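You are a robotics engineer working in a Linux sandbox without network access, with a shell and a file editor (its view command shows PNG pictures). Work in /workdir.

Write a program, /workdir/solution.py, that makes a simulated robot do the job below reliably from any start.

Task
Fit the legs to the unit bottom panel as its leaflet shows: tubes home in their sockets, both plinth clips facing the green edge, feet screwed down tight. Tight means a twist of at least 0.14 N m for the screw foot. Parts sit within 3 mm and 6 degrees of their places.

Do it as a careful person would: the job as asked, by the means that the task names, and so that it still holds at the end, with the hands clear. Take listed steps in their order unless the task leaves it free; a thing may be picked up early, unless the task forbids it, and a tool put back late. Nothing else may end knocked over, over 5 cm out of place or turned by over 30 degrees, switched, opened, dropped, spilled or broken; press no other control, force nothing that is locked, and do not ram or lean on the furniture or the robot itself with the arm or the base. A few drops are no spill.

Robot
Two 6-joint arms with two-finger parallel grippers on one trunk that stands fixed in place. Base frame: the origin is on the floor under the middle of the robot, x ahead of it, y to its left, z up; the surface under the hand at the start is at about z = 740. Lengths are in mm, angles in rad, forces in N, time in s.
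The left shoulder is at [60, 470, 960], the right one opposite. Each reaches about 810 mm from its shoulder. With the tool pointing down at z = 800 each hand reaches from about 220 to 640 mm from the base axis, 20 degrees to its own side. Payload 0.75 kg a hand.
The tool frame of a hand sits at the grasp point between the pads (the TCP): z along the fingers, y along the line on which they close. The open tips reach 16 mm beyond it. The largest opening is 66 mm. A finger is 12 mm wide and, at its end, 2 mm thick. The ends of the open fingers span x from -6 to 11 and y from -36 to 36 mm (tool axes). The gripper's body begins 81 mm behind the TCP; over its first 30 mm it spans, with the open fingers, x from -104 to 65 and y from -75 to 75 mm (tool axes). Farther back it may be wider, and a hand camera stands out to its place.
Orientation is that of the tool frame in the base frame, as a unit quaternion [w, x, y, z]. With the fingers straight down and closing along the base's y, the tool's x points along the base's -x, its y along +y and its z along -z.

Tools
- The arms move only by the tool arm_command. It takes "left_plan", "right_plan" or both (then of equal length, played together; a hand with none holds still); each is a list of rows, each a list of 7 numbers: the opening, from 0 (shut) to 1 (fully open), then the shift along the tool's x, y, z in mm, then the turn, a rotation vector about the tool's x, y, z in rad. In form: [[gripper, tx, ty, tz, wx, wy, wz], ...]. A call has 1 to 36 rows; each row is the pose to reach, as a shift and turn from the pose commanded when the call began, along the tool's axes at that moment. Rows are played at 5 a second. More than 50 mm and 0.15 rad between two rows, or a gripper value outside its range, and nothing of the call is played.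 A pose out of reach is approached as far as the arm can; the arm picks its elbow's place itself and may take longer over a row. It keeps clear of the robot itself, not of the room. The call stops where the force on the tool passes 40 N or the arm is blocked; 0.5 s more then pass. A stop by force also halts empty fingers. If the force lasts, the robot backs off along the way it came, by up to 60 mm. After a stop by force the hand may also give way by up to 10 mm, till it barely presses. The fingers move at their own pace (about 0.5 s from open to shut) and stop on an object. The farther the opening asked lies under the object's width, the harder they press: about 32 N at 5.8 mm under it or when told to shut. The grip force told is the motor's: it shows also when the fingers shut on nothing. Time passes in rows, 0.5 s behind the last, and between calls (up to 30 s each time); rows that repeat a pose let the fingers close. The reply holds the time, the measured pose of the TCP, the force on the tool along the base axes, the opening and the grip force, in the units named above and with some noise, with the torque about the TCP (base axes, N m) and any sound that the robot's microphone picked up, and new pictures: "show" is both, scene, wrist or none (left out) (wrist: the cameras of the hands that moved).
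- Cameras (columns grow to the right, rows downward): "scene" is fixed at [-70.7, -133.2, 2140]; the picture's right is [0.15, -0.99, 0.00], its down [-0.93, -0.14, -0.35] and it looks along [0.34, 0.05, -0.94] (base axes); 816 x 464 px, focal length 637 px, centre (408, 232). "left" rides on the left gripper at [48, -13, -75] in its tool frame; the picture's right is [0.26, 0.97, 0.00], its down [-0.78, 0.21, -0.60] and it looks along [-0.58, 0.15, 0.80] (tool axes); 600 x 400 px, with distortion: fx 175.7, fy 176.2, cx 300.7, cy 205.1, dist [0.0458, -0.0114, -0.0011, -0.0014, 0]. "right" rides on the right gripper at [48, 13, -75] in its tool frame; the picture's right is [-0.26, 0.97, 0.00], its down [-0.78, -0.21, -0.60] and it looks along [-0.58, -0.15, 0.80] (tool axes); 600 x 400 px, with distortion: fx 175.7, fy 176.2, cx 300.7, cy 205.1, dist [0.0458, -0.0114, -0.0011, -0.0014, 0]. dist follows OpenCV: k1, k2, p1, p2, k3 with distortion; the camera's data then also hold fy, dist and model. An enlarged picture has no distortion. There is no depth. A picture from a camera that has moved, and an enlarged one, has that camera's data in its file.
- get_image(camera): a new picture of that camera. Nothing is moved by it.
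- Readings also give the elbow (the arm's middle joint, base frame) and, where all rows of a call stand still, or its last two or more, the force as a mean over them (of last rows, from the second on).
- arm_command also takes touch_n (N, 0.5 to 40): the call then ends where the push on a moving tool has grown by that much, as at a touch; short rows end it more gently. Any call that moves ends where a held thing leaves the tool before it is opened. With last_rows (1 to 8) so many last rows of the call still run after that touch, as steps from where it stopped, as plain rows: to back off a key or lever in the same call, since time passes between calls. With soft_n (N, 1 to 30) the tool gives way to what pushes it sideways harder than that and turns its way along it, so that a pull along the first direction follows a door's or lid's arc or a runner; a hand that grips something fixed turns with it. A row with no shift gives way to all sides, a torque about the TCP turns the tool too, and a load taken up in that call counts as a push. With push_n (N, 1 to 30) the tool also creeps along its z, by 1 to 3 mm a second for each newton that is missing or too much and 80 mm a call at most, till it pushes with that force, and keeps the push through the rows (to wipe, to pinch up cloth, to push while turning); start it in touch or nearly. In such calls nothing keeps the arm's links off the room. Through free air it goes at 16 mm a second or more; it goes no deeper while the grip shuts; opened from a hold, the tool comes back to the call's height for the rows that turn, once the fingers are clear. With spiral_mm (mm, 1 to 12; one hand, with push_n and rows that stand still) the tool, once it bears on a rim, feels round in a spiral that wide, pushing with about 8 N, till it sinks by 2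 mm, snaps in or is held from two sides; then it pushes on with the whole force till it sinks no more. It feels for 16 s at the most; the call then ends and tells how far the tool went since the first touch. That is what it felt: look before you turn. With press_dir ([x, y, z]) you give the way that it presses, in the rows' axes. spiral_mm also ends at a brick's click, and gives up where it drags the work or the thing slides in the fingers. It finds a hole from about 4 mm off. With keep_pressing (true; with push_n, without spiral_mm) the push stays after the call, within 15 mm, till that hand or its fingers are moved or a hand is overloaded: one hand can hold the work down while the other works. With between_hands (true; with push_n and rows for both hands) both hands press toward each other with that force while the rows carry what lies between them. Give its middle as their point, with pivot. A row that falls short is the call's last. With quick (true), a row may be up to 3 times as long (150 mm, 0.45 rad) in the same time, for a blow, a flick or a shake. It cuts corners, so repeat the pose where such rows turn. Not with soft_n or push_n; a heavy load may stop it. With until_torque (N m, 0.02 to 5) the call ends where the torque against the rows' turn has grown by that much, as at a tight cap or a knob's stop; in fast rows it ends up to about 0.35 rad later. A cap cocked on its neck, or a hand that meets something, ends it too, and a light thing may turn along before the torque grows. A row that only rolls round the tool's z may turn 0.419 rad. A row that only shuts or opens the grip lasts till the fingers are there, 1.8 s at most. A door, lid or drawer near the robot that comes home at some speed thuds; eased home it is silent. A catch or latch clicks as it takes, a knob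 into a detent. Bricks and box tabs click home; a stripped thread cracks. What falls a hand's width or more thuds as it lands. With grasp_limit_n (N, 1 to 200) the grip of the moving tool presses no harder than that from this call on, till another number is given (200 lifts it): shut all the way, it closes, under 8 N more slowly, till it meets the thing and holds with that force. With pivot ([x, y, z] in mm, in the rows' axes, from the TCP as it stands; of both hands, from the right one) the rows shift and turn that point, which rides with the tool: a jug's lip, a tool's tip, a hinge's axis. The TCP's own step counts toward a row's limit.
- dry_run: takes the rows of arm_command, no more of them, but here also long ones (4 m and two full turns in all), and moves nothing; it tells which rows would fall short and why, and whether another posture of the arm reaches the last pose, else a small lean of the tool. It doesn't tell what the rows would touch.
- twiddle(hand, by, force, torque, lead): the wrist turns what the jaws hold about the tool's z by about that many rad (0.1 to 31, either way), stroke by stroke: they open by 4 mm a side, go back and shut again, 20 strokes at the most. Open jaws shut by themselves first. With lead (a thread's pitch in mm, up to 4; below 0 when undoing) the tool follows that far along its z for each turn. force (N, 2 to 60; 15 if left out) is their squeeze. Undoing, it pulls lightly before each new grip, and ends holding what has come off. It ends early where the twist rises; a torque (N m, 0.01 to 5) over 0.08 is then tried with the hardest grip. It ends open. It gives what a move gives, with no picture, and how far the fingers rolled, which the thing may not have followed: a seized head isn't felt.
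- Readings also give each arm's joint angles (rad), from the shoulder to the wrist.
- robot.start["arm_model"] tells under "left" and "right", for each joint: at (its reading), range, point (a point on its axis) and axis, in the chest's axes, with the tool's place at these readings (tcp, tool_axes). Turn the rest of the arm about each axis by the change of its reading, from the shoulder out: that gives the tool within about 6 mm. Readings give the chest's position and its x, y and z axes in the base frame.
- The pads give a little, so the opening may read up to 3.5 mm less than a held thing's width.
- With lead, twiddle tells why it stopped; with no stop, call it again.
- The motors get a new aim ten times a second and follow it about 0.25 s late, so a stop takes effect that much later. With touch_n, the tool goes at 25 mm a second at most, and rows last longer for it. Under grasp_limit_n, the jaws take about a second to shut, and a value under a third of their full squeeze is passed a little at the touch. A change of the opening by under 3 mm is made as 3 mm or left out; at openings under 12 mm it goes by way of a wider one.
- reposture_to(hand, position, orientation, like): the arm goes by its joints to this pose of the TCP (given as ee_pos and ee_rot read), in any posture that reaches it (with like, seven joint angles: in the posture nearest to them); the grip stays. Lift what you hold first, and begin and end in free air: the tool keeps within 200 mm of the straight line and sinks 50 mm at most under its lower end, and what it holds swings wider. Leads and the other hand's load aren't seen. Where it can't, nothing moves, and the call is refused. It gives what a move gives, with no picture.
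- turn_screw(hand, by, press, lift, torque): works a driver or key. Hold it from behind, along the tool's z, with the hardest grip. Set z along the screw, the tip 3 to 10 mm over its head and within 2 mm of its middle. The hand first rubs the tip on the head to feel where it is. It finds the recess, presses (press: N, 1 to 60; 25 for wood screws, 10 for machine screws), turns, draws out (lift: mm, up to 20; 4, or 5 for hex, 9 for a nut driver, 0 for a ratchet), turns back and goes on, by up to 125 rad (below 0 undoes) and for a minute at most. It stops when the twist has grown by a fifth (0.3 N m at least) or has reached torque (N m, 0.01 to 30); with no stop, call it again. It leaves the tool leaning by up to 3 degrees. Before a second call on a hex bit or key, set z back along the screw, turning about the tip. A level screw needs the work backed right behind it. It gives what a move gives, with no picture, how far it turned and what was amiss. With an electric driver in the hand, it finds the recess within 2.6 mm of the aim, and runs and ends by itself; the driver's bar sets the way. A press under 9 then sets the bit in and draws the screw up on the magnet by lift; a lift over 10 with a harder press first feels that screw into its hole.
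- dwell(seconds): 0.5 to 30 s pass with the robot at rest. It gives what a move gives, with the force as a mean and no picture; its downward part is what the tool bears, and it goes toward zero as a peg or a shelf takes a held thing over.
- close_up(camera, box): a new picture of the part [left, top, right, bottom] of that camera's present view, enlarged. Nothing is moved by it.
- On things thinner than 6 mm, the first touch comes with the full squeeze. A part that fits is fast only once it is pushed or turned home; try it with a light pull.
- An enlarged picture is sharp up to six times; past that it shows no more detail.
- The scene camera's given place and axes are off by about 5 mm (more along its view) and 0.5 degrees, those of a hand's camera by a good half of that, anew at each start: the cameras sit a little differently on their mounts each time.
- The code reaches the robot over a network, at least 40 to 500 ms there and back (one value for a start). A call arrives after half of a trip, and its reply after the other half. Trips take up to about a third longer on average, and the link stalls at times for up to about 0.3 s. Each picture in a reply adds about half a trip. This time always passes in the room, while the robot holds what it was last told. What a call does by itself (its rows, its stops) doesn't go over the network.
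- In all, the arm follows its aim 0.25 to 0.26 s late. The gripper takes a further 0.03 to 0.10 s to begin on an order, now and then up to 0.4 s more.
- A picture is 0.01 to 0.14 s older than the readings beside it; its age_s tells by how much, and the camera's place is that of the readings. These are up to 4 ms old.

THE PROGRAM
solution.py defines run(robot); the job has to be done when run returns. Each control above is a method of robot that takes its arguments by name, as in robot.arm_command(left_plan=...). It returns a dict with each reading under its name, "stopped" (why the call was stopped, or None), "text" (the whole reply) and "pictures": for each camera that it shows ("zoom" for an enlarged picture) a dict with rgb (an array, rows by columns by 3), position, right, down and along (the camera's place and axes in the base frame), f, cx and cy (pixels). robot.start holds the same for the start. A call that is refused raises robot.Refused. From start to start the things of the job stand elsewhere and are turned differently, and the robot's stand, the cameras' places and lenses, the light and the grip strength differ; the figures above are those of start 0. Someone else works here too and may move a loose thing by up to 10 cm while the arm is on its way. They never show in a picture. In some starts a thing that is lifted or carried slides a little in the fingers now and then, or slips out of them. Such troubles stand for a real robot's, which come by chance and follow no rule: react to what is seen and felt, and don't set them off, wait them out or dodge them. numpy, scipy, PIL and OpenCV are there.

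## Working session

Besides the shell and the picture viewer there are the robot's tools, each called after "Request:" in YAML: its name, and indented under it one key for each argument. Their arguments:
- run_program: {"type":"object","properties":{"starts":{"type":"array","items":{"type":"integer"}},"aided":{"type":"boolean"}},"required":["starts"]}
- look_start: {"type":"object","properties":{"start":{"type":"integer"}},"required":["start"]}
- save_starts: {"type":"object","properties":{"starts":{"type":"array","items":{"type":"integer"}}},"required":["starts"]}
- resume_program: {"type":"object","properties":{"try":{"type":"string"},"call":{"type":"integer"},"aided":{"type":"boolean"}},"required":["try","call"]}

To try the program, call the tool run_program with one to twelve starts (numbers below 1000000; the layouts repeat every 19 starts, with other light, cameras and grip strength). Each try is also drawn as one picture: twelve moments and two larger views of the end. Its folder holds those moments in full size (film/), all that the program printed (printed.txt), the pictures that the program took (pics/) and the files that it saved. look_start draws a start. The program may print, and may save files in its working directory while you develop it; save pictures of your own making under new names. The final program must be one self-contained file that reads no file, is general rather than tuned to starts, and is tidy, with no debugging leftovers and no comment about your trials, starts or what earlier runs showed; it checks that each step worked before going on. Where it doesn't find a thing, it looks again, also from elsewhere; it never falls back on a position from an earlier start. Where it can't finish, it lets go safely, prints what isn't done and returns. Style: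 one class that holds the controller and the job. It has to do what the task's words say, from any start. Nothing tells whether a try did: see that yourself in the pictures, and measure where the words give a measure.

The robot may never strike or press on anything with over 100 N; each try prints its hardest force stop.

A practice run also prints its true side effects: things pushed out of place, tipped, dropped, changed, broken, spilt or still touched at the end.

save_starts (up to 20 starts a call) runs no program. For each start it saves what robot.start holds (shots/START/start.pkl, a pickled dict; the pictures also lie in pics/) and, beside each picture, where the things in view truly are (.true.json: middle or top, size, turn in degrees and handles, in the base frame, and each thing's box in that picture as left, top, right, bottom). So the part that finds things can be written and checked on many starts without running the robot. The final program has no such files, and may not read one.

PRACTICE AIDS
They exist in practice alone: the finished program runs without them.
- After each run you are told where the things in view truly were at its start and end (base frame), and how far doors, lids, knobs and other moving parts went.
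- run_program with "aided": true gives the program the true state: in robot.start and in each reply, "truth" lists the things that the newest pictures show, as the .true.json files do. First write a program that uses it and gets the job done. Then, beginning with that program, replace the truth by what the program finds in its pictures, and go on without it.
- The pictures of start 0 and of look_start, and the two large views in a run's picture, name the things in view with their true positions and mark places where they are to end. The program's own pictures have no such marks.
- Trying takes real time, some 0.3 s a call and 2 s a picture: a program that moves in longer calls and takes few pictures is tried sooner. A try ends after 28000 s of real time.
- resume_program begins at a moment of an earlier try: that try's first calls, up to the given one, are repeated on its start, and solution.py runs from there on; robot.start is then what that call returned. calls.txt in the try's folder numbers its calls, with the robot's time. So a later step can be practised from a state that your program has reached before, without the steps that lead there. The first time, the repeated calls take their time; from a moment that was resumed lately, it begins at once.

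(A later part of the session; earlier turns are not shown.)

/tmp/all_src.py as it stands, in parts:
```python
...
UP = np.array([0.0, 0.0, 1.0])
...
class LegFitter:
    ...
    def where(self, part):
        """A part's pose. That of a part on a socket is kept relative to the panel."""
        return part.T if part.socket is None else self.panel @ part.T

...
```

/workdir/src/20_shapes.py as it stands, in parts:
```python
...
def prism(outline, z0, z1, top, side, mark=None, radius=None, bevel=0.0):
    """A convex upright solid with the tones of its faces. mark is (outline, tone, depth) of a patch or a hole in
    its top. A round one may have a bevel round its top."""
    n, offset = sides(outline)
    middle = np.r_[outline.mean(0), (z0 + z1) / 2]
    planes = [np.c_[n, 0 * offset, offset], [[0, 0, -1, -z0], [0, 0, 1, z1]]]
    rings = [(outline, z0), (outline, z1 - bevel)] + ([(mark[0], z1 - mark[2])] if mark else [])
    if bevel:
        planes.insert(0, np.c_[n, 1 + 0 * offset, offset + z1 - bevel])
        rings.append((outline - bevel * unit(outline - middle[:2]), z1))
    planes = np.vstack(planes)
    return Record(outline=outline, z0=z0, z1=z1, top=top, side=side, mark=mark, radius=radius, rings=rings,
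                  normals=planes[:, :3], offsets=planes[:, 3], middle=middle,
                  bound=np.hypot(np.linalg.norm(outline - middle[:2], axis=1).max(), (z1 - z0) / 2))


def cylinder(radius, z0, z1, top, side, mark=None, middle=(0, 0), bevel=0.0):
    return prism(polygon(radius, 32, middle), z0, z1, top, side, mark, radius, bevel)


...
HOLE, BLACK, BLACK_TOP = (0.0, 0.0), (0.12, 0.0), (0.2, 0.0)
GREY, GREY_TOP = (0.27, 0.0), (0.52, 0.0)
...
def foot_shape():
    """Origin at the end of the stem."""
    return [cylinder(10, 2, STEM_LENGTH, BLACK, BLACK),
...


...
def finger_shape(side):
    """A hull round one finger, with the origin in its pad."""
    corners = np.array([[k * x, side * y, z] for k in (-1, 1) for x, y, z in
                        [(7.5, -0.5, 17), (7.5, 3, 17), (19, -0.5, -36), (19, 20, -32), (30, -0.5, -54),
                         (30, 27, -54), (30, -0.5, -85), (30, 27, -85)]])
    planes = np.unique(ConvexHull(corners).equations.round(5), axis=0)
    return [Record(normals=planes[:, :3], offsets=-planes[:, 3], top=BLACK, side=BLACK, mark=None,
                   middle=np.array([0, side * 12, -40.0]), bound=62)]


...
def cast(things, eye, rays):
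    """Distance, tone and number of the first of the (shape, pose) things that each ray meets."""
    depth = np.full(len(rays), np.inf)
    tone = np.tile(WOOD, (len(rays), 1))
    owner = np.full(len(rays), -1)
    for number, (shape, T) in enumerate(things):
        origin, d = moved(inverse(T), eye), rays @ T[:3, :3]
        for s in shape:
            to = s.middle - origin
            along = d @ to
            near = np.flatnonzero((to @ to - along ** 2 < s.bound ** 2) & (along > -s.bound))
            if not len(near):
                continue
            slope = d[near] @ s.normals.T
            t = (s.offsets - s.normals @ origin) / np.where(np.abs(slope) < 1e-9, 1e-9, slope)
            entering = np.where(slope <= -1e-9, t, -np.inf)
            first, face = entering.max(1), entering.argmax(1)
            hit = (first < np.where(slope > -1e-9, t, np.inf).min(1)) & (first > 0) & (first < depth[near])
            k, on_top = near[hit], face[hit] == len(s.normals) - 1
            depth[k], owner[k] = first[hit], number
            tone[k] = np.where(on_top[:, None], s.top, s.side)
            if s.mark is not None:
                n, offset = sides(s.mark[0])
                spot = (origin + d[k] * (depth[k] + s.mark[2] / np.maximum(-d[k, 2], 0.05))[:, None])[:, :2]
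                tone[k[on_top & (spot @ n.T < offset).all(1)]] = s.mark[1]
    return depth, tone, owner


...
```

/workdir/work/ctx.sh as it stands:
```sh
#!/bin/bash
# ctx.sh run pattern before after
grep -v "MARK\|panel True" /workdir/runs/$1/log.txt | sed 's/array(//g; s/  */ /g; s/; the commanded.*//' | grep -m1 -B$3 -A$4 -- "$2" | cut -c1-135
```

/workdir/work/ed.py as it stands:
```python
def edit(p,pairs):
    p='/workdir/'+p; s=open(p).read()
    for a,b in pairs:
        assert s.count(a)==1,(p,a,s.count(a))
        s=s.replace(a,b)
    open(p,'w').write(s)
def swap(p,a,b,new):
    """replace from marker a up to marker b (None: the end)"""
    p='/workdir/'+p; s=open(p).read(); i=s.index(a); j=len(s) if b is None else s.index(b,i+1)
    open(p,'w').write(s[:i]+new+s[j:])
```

View /workdir/work/a.png

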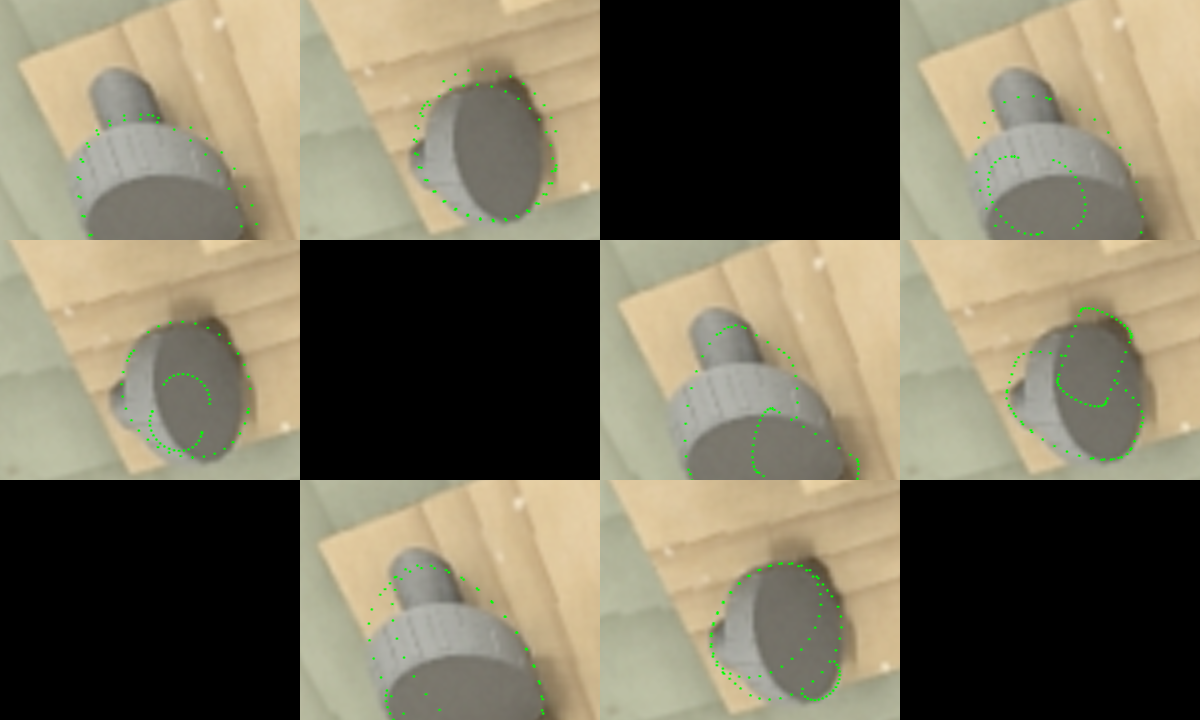

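```bash
cd /workdir && python3 - <<'E'
exec(open('/workdir/work/ed.py').read())
edit('src/20_shapes.py',[
('''    planes = np.vstack(planes)
    return Record(outline=outline, z0=z0, z1=z1, top=top, side=side, mark=mark, radius=radius, rings=rings,
                  normals=planes[:, :3], offsets=planes[:, 3], middle=middle,''','''    planes = np.vstack(planes)
    facing = np.vstack([np.c_[n, 0 * offset]] * (len(planes) // len(n)) + [[-UP, UP]])
    return Record(outline=outline, z0=z0, z1=z1, top=top, side=side, mark=mark, radius=radius, rings=rings,
                  normals=planes[:, :3], offsets=planes[:, 3], facing=facing, middle=middle,'''),
('with the tones of its faces. mark','with the tones of faces that look up and sideways. mark'),
('cylinder(10, 2, STEM_LENGTH, BLACK, BLACK)','cylinder(10, 2, STEM_LENGTH, GREY_TOP, BLACK)'),
('offsets=-planes[:, 3], top=BLACK','offsets=-planes[:, 3], facing=planes[:, :3], top=BLACK'),
('''            tone[k] = np.where(on_top[:, None], s.top, s.side)''','''            tone[k] = s.side + np.outer((s.facing @ T[2, :3]).clip(0, 1)[face[hit]], np.subtract(s.top, s.side))'''),
])
E
python3 work/s1.py 022_start5 180 200 foot 451 -160; python3 work/s1.py 022_start2 426 441 foot 531 -242; work/ctx.sh 022_start12 "TROUBLE #515" 16 3
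```

```text
[[454.0, -160.0], [398.0, -232.0], [406.0, -192.0], [206.0, 272.0], [198.0, -144.0], [222.0, 112.0]]
up 1.0 score 0.27 [ 443. -148.  771.] share 0.36 0.42
up -1.0 score 0.66 [ 459. -156.  771.] share 0.85 0.86
up 0.0 score 0.36 [ 455.  -152.   775.1] share 0.41 0.46
up 0.5 score 0.48 [ 451.   -160.    768.41] share 0.59 0.62
[[526.0, -224.0], [438.0, -64.0], [262.0, 0.0], [342.0, -72.0], [270.0, 192.0], [262.0, -48.0]]
up 1.0 score 0.14 [ 527. -222.  771.] share 0.50 0.52
up -1.0 score 0.24 [ 539. -234.  771.] share 0.45 0.46
up 0.0 score 0.42 [ 539.  -230.   775.1] share 0.45 0.47
up 0.5 score 0.60 [ 535.   -242.    768.41] share 0.84 0.87
 opening 66.0 66.1 0.1
 refit foot 0.71 0.79/288 [ 0.4 -1.5 4. 1.1 0.1 0. ] err[-0.5 -2.6 4. ] tilt 1/0
 seated foot False [ 0.9 -2.4 4. ] yaw -15.0
 plan ('right', 'lean 0 w 52', 'cost 3.3', [ 324.2, -161. , 883. ]), '->', 1, None)
 refit foot 0.68 0.80/307 [-0.8 0.8 -1.4 0.5 -0.4 0. ] err[-1.3 -1.7 2.6] tilt 1/0
 settle [ 0.3 -0.7 -0.5 0.4] -> 0 [ 0.3 -0.7 -0.5 0.4]
 opening 0 50.2 20.7
 hold 0.72/351 [-0.3 2. -2.6 1.2 -0. -0. ] err[-0.9 -1. -0.8] tilt 2/0
 put_on #501
 hold 0.70/347 [ 0. -0.2 -0.1 -0.3 -0.1 0. ] err[-1.4 -0.5 -0.6] tilt 0/3
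 refit tube 0.10 0.12/16 [ 0. -0. -0. -0. -0.1 -0. ] err[ -2.1 1.1 -39.6] tilt 1/3 yawerr -0.2
 run_up 4 [ 2.1 -6.6 -6.5 1.2]
 #511 lower True foot [ 4.5 -11.4 -1.3 2.2] F [-1.2 -0.8 5.1]
 opening 66.0 66.1 0.0
 refit foot 0.17 0.21/301 [-2.1 -0.5 4. -0.5 -0.4 0. ] err[-89.4 0.3 87. ] tilt 0/82
 refit foot 0.24 0.32/294 [11.1 -8.1 11.9 -0.1 0.4 -0. ] err[-89.4 0.3 87. ] tilt 0/82
TROUBLE #515 a foot is not where it was
RECOVER
BRING foot 1
 LOOK_ON foot 1
```

```bash
cd /workdir && wc -l src/*.py && cat work/build.sh
```

```text
  101 src/10_geometry.py
  163 src/20_shapes.py
  166 src/30_vision.py
  155 src/35_search.py
   66 src/40_arm.py
  154 src/45_plan.py
  244 src/50_control.py
   75 src/55_travel.py
   78 src/60_route.py
  159 src/65_find.py
  208 src/70_handle.py
   77 src/75_screw.py
  142 src/80_job.py
 1788 total
#!/bin/bash
cd /workdir; cat src/[0-8]*.py work/devtail.py "$@" > solution.py; python3 -m py_compile solution.py
```

```bash
cd /workdir && cat src/0*.py src/10_geometry.py src/20_shapes.py
```

```text
from contextlib import suppress
from types import SimpleNamespace as Record

import cv2
import numpy as np
from scipy.spatial import ConvexHull
from scipy.spatial.transform import Rotation

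DEG = np.pi / 180
UP = np.array([0.0, 0.0, 1.0])


# ---------------------------------------------------------------- geometry

def pose(R=np.eye(3), p=(0, 0, 0)):
    T = np.eye(4)
    T[:3, :3], T[:3, 3] = R, p
    return T


def inverse(T):
    return pose(T[:3, :3].T, -T[:3, :3].T @ T[:3, 3])


def rot(vector):
    return cv2.Rodrigues(np.asarray(vector, float))[0]


def rotvec(R):
    return Rotation.from_matrix(R).as_rotvec()


def shift(x=0.0, y=0.0, z=0.0):
    return pose(p=(x, y, z))


def upright(p, yaw=0.0):
    return pose(rot(UP * yaw), p)


def step(twist):
    """The pose for a shift and a rotation vector."""
    return pose(rot(twist[3:]), twist[:3])


def twist_of(T):
    return np.r_[T[:3, 3], rotvec(T[:3, :3])]


def moved(T, points):
    return np.asarray(points, float) @ T[:3, :3].T + T[:3, 3]


def adjoint(T):
    """Carries small twists from the frame T into the frame that T is given in."""
    R = T[:3, :3]
    return np.block([[R, np.cross(T[:3, 3], R.T).T], [np.zeros((3, 3)), R]])


def unit(v):
    return v / np.maximum(np.linalg.norm(v, axis=-1, keepdims=True), 1e-9)


def wrap(angle, period=2 * np.pi):
    return (angle + period / 2) % period - period / 2


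def bearing(v):
    return np.arctan2(v[1], v[0])


def flat(angle):
    return np.array([np.cos(angle), np.sin(angle), 0.0])


def gap(a, b):
    """Level distance between two points."""
    return float(np.hypot(a[0] - b[0], a[1] - b[1]))


def attitude(heading, lean):
    """Tool axes with the jaws level and the fingers leaning from straight down toward a heading."""
    return rot(UP * heading) @ rot([0, np.pi - lean, 0])


def orthonormal(M):
    u, _, vt = np.linalg.svd(np.asarray(M, float))
    return u @ vt


def between(A, B, share):
    """The pose that share of the way from A to B."""
    turn = rotvec(A[:3, :3].T @ B[:3, :3])
    return pose(A[:3, :3] @ rot(turn * share), A[:3, 3] + (B[:3, 3] - A[:3, 3]) * share)


def apart(A, B):
    """Distance and angle between two poses."""
    d = twist_of(inverse(A) @ B)
    return np.linalg.norm(d[:3]), np.linalg.norm(d[3:])


# ---------------------------------------------------------------- shapes of the parts

def polygon(radius, corners, middle=(0, 0)):
    a = np.arange(corners) * 2 * np.pi / corners
    return np.c_[np.cos(a), np.sin(a)] * radius + middle


def rectangle(x0, x1, y0, y1):
    return np.array([[x0, y0], [x1, y0], [x1, y1], [x0, y1]], float)


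def sides(outline):
    """Outward normals and offsets of a convex outline that runs anticlockwise."""
    d = np.roll(outline, -1, 0) - outline
    n = unit(np.c_[d[:, 1], -d[:, 0]])
    return n, (n * outline).sum(1)


def prism(outline, z0, z1, top, side, mark=None, radius=None, bevel=0.0):
    """A convex upright solid with the tones of faces that look up and sideways. mark is (outline, tone, depth) of a patch or a hole in
    its top. A round one may have a bevel round its top."""
    n, offset = sides(outline)
    middle = np.r_[outline.mean(0), (z0 + z1) / 2]
    planes = [np.c_[n, 0 * offset, offset], [[0, 0, -1, -z0], [0, 0, 1, z1]]]
    rings = [(outline, z0), (outline, z1 - bevel)] + ([(mark[0], z1 - mark[2])] if mark else [])
    if bevel:
        planes.insert(0, np.c_[n, 1 + 0 * offset, offset + z1 - bevel])
        rings.append((outline - bevel * unit(outline - middle[:2]), z1))
    planes = np.vstack(planes)
    facing = np.vstack([np.c_[n, 0 * offset]] * (len(planes) // len(n)) + [[-UP, UP]])
    return Record(outline=outline, z0=z0, z1=z1, top=top, side=side, mark=mark, radius=radius, rings=rings,
                  normals=planes[:, :3], offsets=planes[:, 3], facing=facing, middle=middle,
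                  bound=np.hypot(np.linalg.norm(outline - middle[:2], axis=1).max(), (z1 - z0) / 2))


def cylinder(radius, z0, z1, top, side, mark=None, middle=(0, 0), bevel=0.0):
    return prism(polygon(radius, 32, middle), z0, z1, top, side, mark, radius, bevel)


# A tone is what a face is expected to look like: (brightness, warmth of colour).
HOLE, BLACK, BLACK_TOP = (0.0, 0.0), (0.12, 0.0), (0.2, 0.0)
GREY, GREY_TOP = (0.27, 0.0), (0.52, 0.0)
WHITE, WHITE_TOP, GREEN = (0.66, 0.0), (1.0, 0.0), (0.4, 0.0)
WOOD, TABLE = (0.55, 0.35), (0.5, 0.15)

TABLE_Z, BOARD_Z, PANEL_Z = 740.0, 749.0, 767.0
SOCKETS = np.array([[-75.0, 105.0], [-75.0, -105.0], [75.0, 105.0], [75.0, -105.0]])  # green edge first
COLLAR_TOP, SOCKET_FLOOR = 30.0, 8.0  # over the panel's face
THREAD_START, THREAD_END, PITCH = 90.0, 78.0, 3.0  # where a foot's stem ends, over the panel's face
TUBE_LENGTH, TUBE_RADIUS, HEX_LENGTH = 96.0, 17.0, 22.0
FOOT_HEIGHT, FOOT_RADIUS, STEM_LENGTH = 44.0, 26.1, 30.0
CLIP_HEIGHT, RING_HEIGHT, RING_RADIUS, PLATE_FACE = 32.0, 19.0, 21.5, 34.4


def panel_shape(marked=True):
    """Origin in the middle of the top face, x away from the green edge."""
    solids = [prism(rectangle(-125, 125, -150, 150), -18, 0, WHITE_TOP, (0.55, 0.2),
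                    (rectangle(-126, -117, -150, 150), GREEN, 0) if marked else None)]
    for x, y in SOCKETS:
        solids.append(prism(rectangle(x - 30, x + 30, y - 30, y + 30), 0, 8, BLACK_TOP, BLACK))
        solids.append(cylinder(23, 8, COLLAR_TOP, BLACK_TOP, BLACK, (polygon(17.5, 6, (x, y)), HOLE, 0), (x, y)))
    return solids


def tube_shape(with_hex=True):
    """Origin at the hexagonal end, with a corner of it along x."""
    end = (prism(polygon(17, 6), 1, HEX_LENGTH, BLACK, BLACK) if with_hex
           else cylinder(15.8, 1, HEX_LENGTH, BLACK, BLACK))
    bore = (polygon(10.75, 32), HOLE, 1.5)
    return [end, cylinder(TUBE_RADIUS, HEX_LENGTH, TUBE_LENGTH, BLACK_TOP, BLACK, bore, bevel=0.4)]


def foot_shape():
    """Origin at the end of the stem."""
    return [cylinder(10, 2, STEM_LENGTH, GREY_TOP, BLACK),
            cylinder(FOOT_RADIUS, STEM_LENGTH, FOOT_HEIGHT, GREY_TOP, GREY, bevel=1.1)]


def clip_shape():
    """Origin under the middle of the ring, x from the plate toward the ring's mouth."""
    solids = [prism(rectangle(-PLATE_FACE, 3.6 - PLATE_FACE, -25.6, 25.6), 0, CLIP_HEIGHT, WHITE_TOP, WHITE),
              prism(rectangle(3 - PLATE_FACE, -19, -7.8, 7.8), 0, RING_HEIGHT, WHITE_TOP, WHITE)]
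    inner = np.linspace(48, 312, 14)
    outer = np.r_[39, inner[1:-1], 321]
    for k in range(13):
        piece = [flat(inner[k] * DEG) * 17.5, flat(outer[k] * DEG) * RING_RADIUS,
                 flat(outer[k + 1] * DEG) * RING_RADIUS, flat(inner[k + 1] * DEG) * 17.5]
        solids.append(prism(np.array(piece)[:, :2], 0, RING_HEIGHT, WHITE_TOP, WHITE))
    return solids


def finger_shape(side):
    """A hull round one finger, with the origin in its pad."""
    corners = np.array([[k * x, side * y, z] for k in (-1, 1) for x, y, z in
                        [(7.5, -0.5, 17), (7.5, 3, 17), (19, -0.5, -36), (19, 20, -32), (30, -0.5, -54),
                         (30, 27, -54), (30, -0.5, -85), (30, 27, -85)]])
    planes = np.unique(ConvexHull(corners).equations.round(5), axis=0)
    return [Record(normals=planes[:, :3], offsets=-planes[:, 3], facing=planes[:, :3], top=BLACK, side=BLACK, mark=None,
                   middle=np.array([0, side * 12, -40.0]), bound=62)]


FINGERS = {side: finger_shape(side) for side in (-1, 1)}
PANEL, PLAIN_PANEL, TUBE, ROUND_TUBE = panel_shape(), panel_shape(False), tube_shape(), tube_shape(False)
FOOT, CLIP = foot_shape(), clip_shape()
BOARD = [prism(rectangle(-150, 150, -420, 420), -9, 0, WOOD, WOOD),
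         prism(rectangle(-48, 105, 192, 336), 0, 20, WOOD, WOOD),
         prism(rectangle(-87, 73, -345, -195), 0, 28, WOOD, WOOD)]
LEAFLET_LEAN = 28.7 * DEG
LEAFLET = [prism(rectangle(-1, 1, -208, 208), 0, 302, WHITE, WHITE)]
SURROUNDINGS = [prism(rectangle(-500, 1500, -1500, 1500), 0, TABLE_Z, TABLE, TABLE),
                prism(rectangle(-500, 180, -600, 600), 0, 810, BLACK, BLACK),
                *(cylinder(115, 0, 1020, BLACK, BLACK, middle=(60, y)) for y in (-470, 470))]


def cast(things, eye, rays):
    """Distance, tone and number of the first of the (shape, pose) things that each ray meets."""
    depth = np.full(len(rays), np.inf)
    tone = np.tile(WOOD, (len(rays), 1))
    owner = np.full(len(rays), -1)
    for number, (shape, T) in enumerate(things):
        origin, d = moved(inverse(T), eye), rays @ T[:3, :3]
        for s in shape:
            to = s.middle - origin
            along = d @ to
            near = np.flatnonzero((to @ to - along ** 2 < s.bound ** 2) & (along > -s.bound))
            if not len(near):
                continue
            slope = d[near] @ s.normals.T
            t = (s.offsets - s.normals @ origin) / np.where(np.abs(slope) < 1e-9, 1e-9, slope)
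            entering = np.where(slope <= -1e-9, t, -np.inf)
            first, face = entering.max(1), entering.argmax(1)
            hit = (first < np.where(slope > -1e-9, t, np.inf).min(1)) & (first > 0) & (first < depth[near])
            k, on_top = near[hit], face[hit] == len(s.normals) - 1
            depth[k], owner[k] = first[hit], number
            tone[k] = s.side + np.outer((s.facing @ T[2, :3]).clip(0, 1)[face[hit]], np.subtract(s.top, s.side))
            if s.mark is not None:
                n, offset = sides(s.mark[0])
                spot = (origin + d[k] * (depth[k] + s.mark[2] / np.maximum(-d[k, 2], 0.05))[:, None])[:, :2]
                tone[k[on_top & (spot @ n.T < offset).all(1)]] = s.mark[1]
    return depth, tone, owner


def edge_points(shape, eye, spacing):
    """Points and directions along all creases, marks and contours of a shape seen from eye."""
    lines = []
    for s in shape:
        for outline, z in s.rings:
            a = np.c_[outline, np.full(len(outline), z)]
            lines.append(np.stack([a, np.roll(a, -1, 0)], 1))
        posts = s.outline
        if s.radius:
            to = eye[:2] - s.middle[:2]
            half = np.arccos(min(1.0, s.radius / max(np.linalg.norm(to), 1e-6)))
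            posts = np.array([s.middle[:2] + s.radius * flat(bearing(to) + k * half)[:2] for k in (-1, 1)])
        lines.append(np.stack([np.c_[posts, np.full(len(posts), z)] for z in (s.z0, s.z1)], 1))
    lines = np.concatenate(lines)
    d = lines[:, 1] - lines[:, 0]
    count = np.maximum(1, np.round(np.linalg.norm(d, axis=1) / spacing)).astype(int)
    k = np.repeat(np.arange(len(lines)), count)
    share = (np.arange(len(k)) - np.repeat(np.cumsum(count) - count, count) + 0.5) / count[k]
    return lines[k, 0] + d[k] * share[:, None], unit(d[k])
cat: 'src/0*.py': No such file or directory
```

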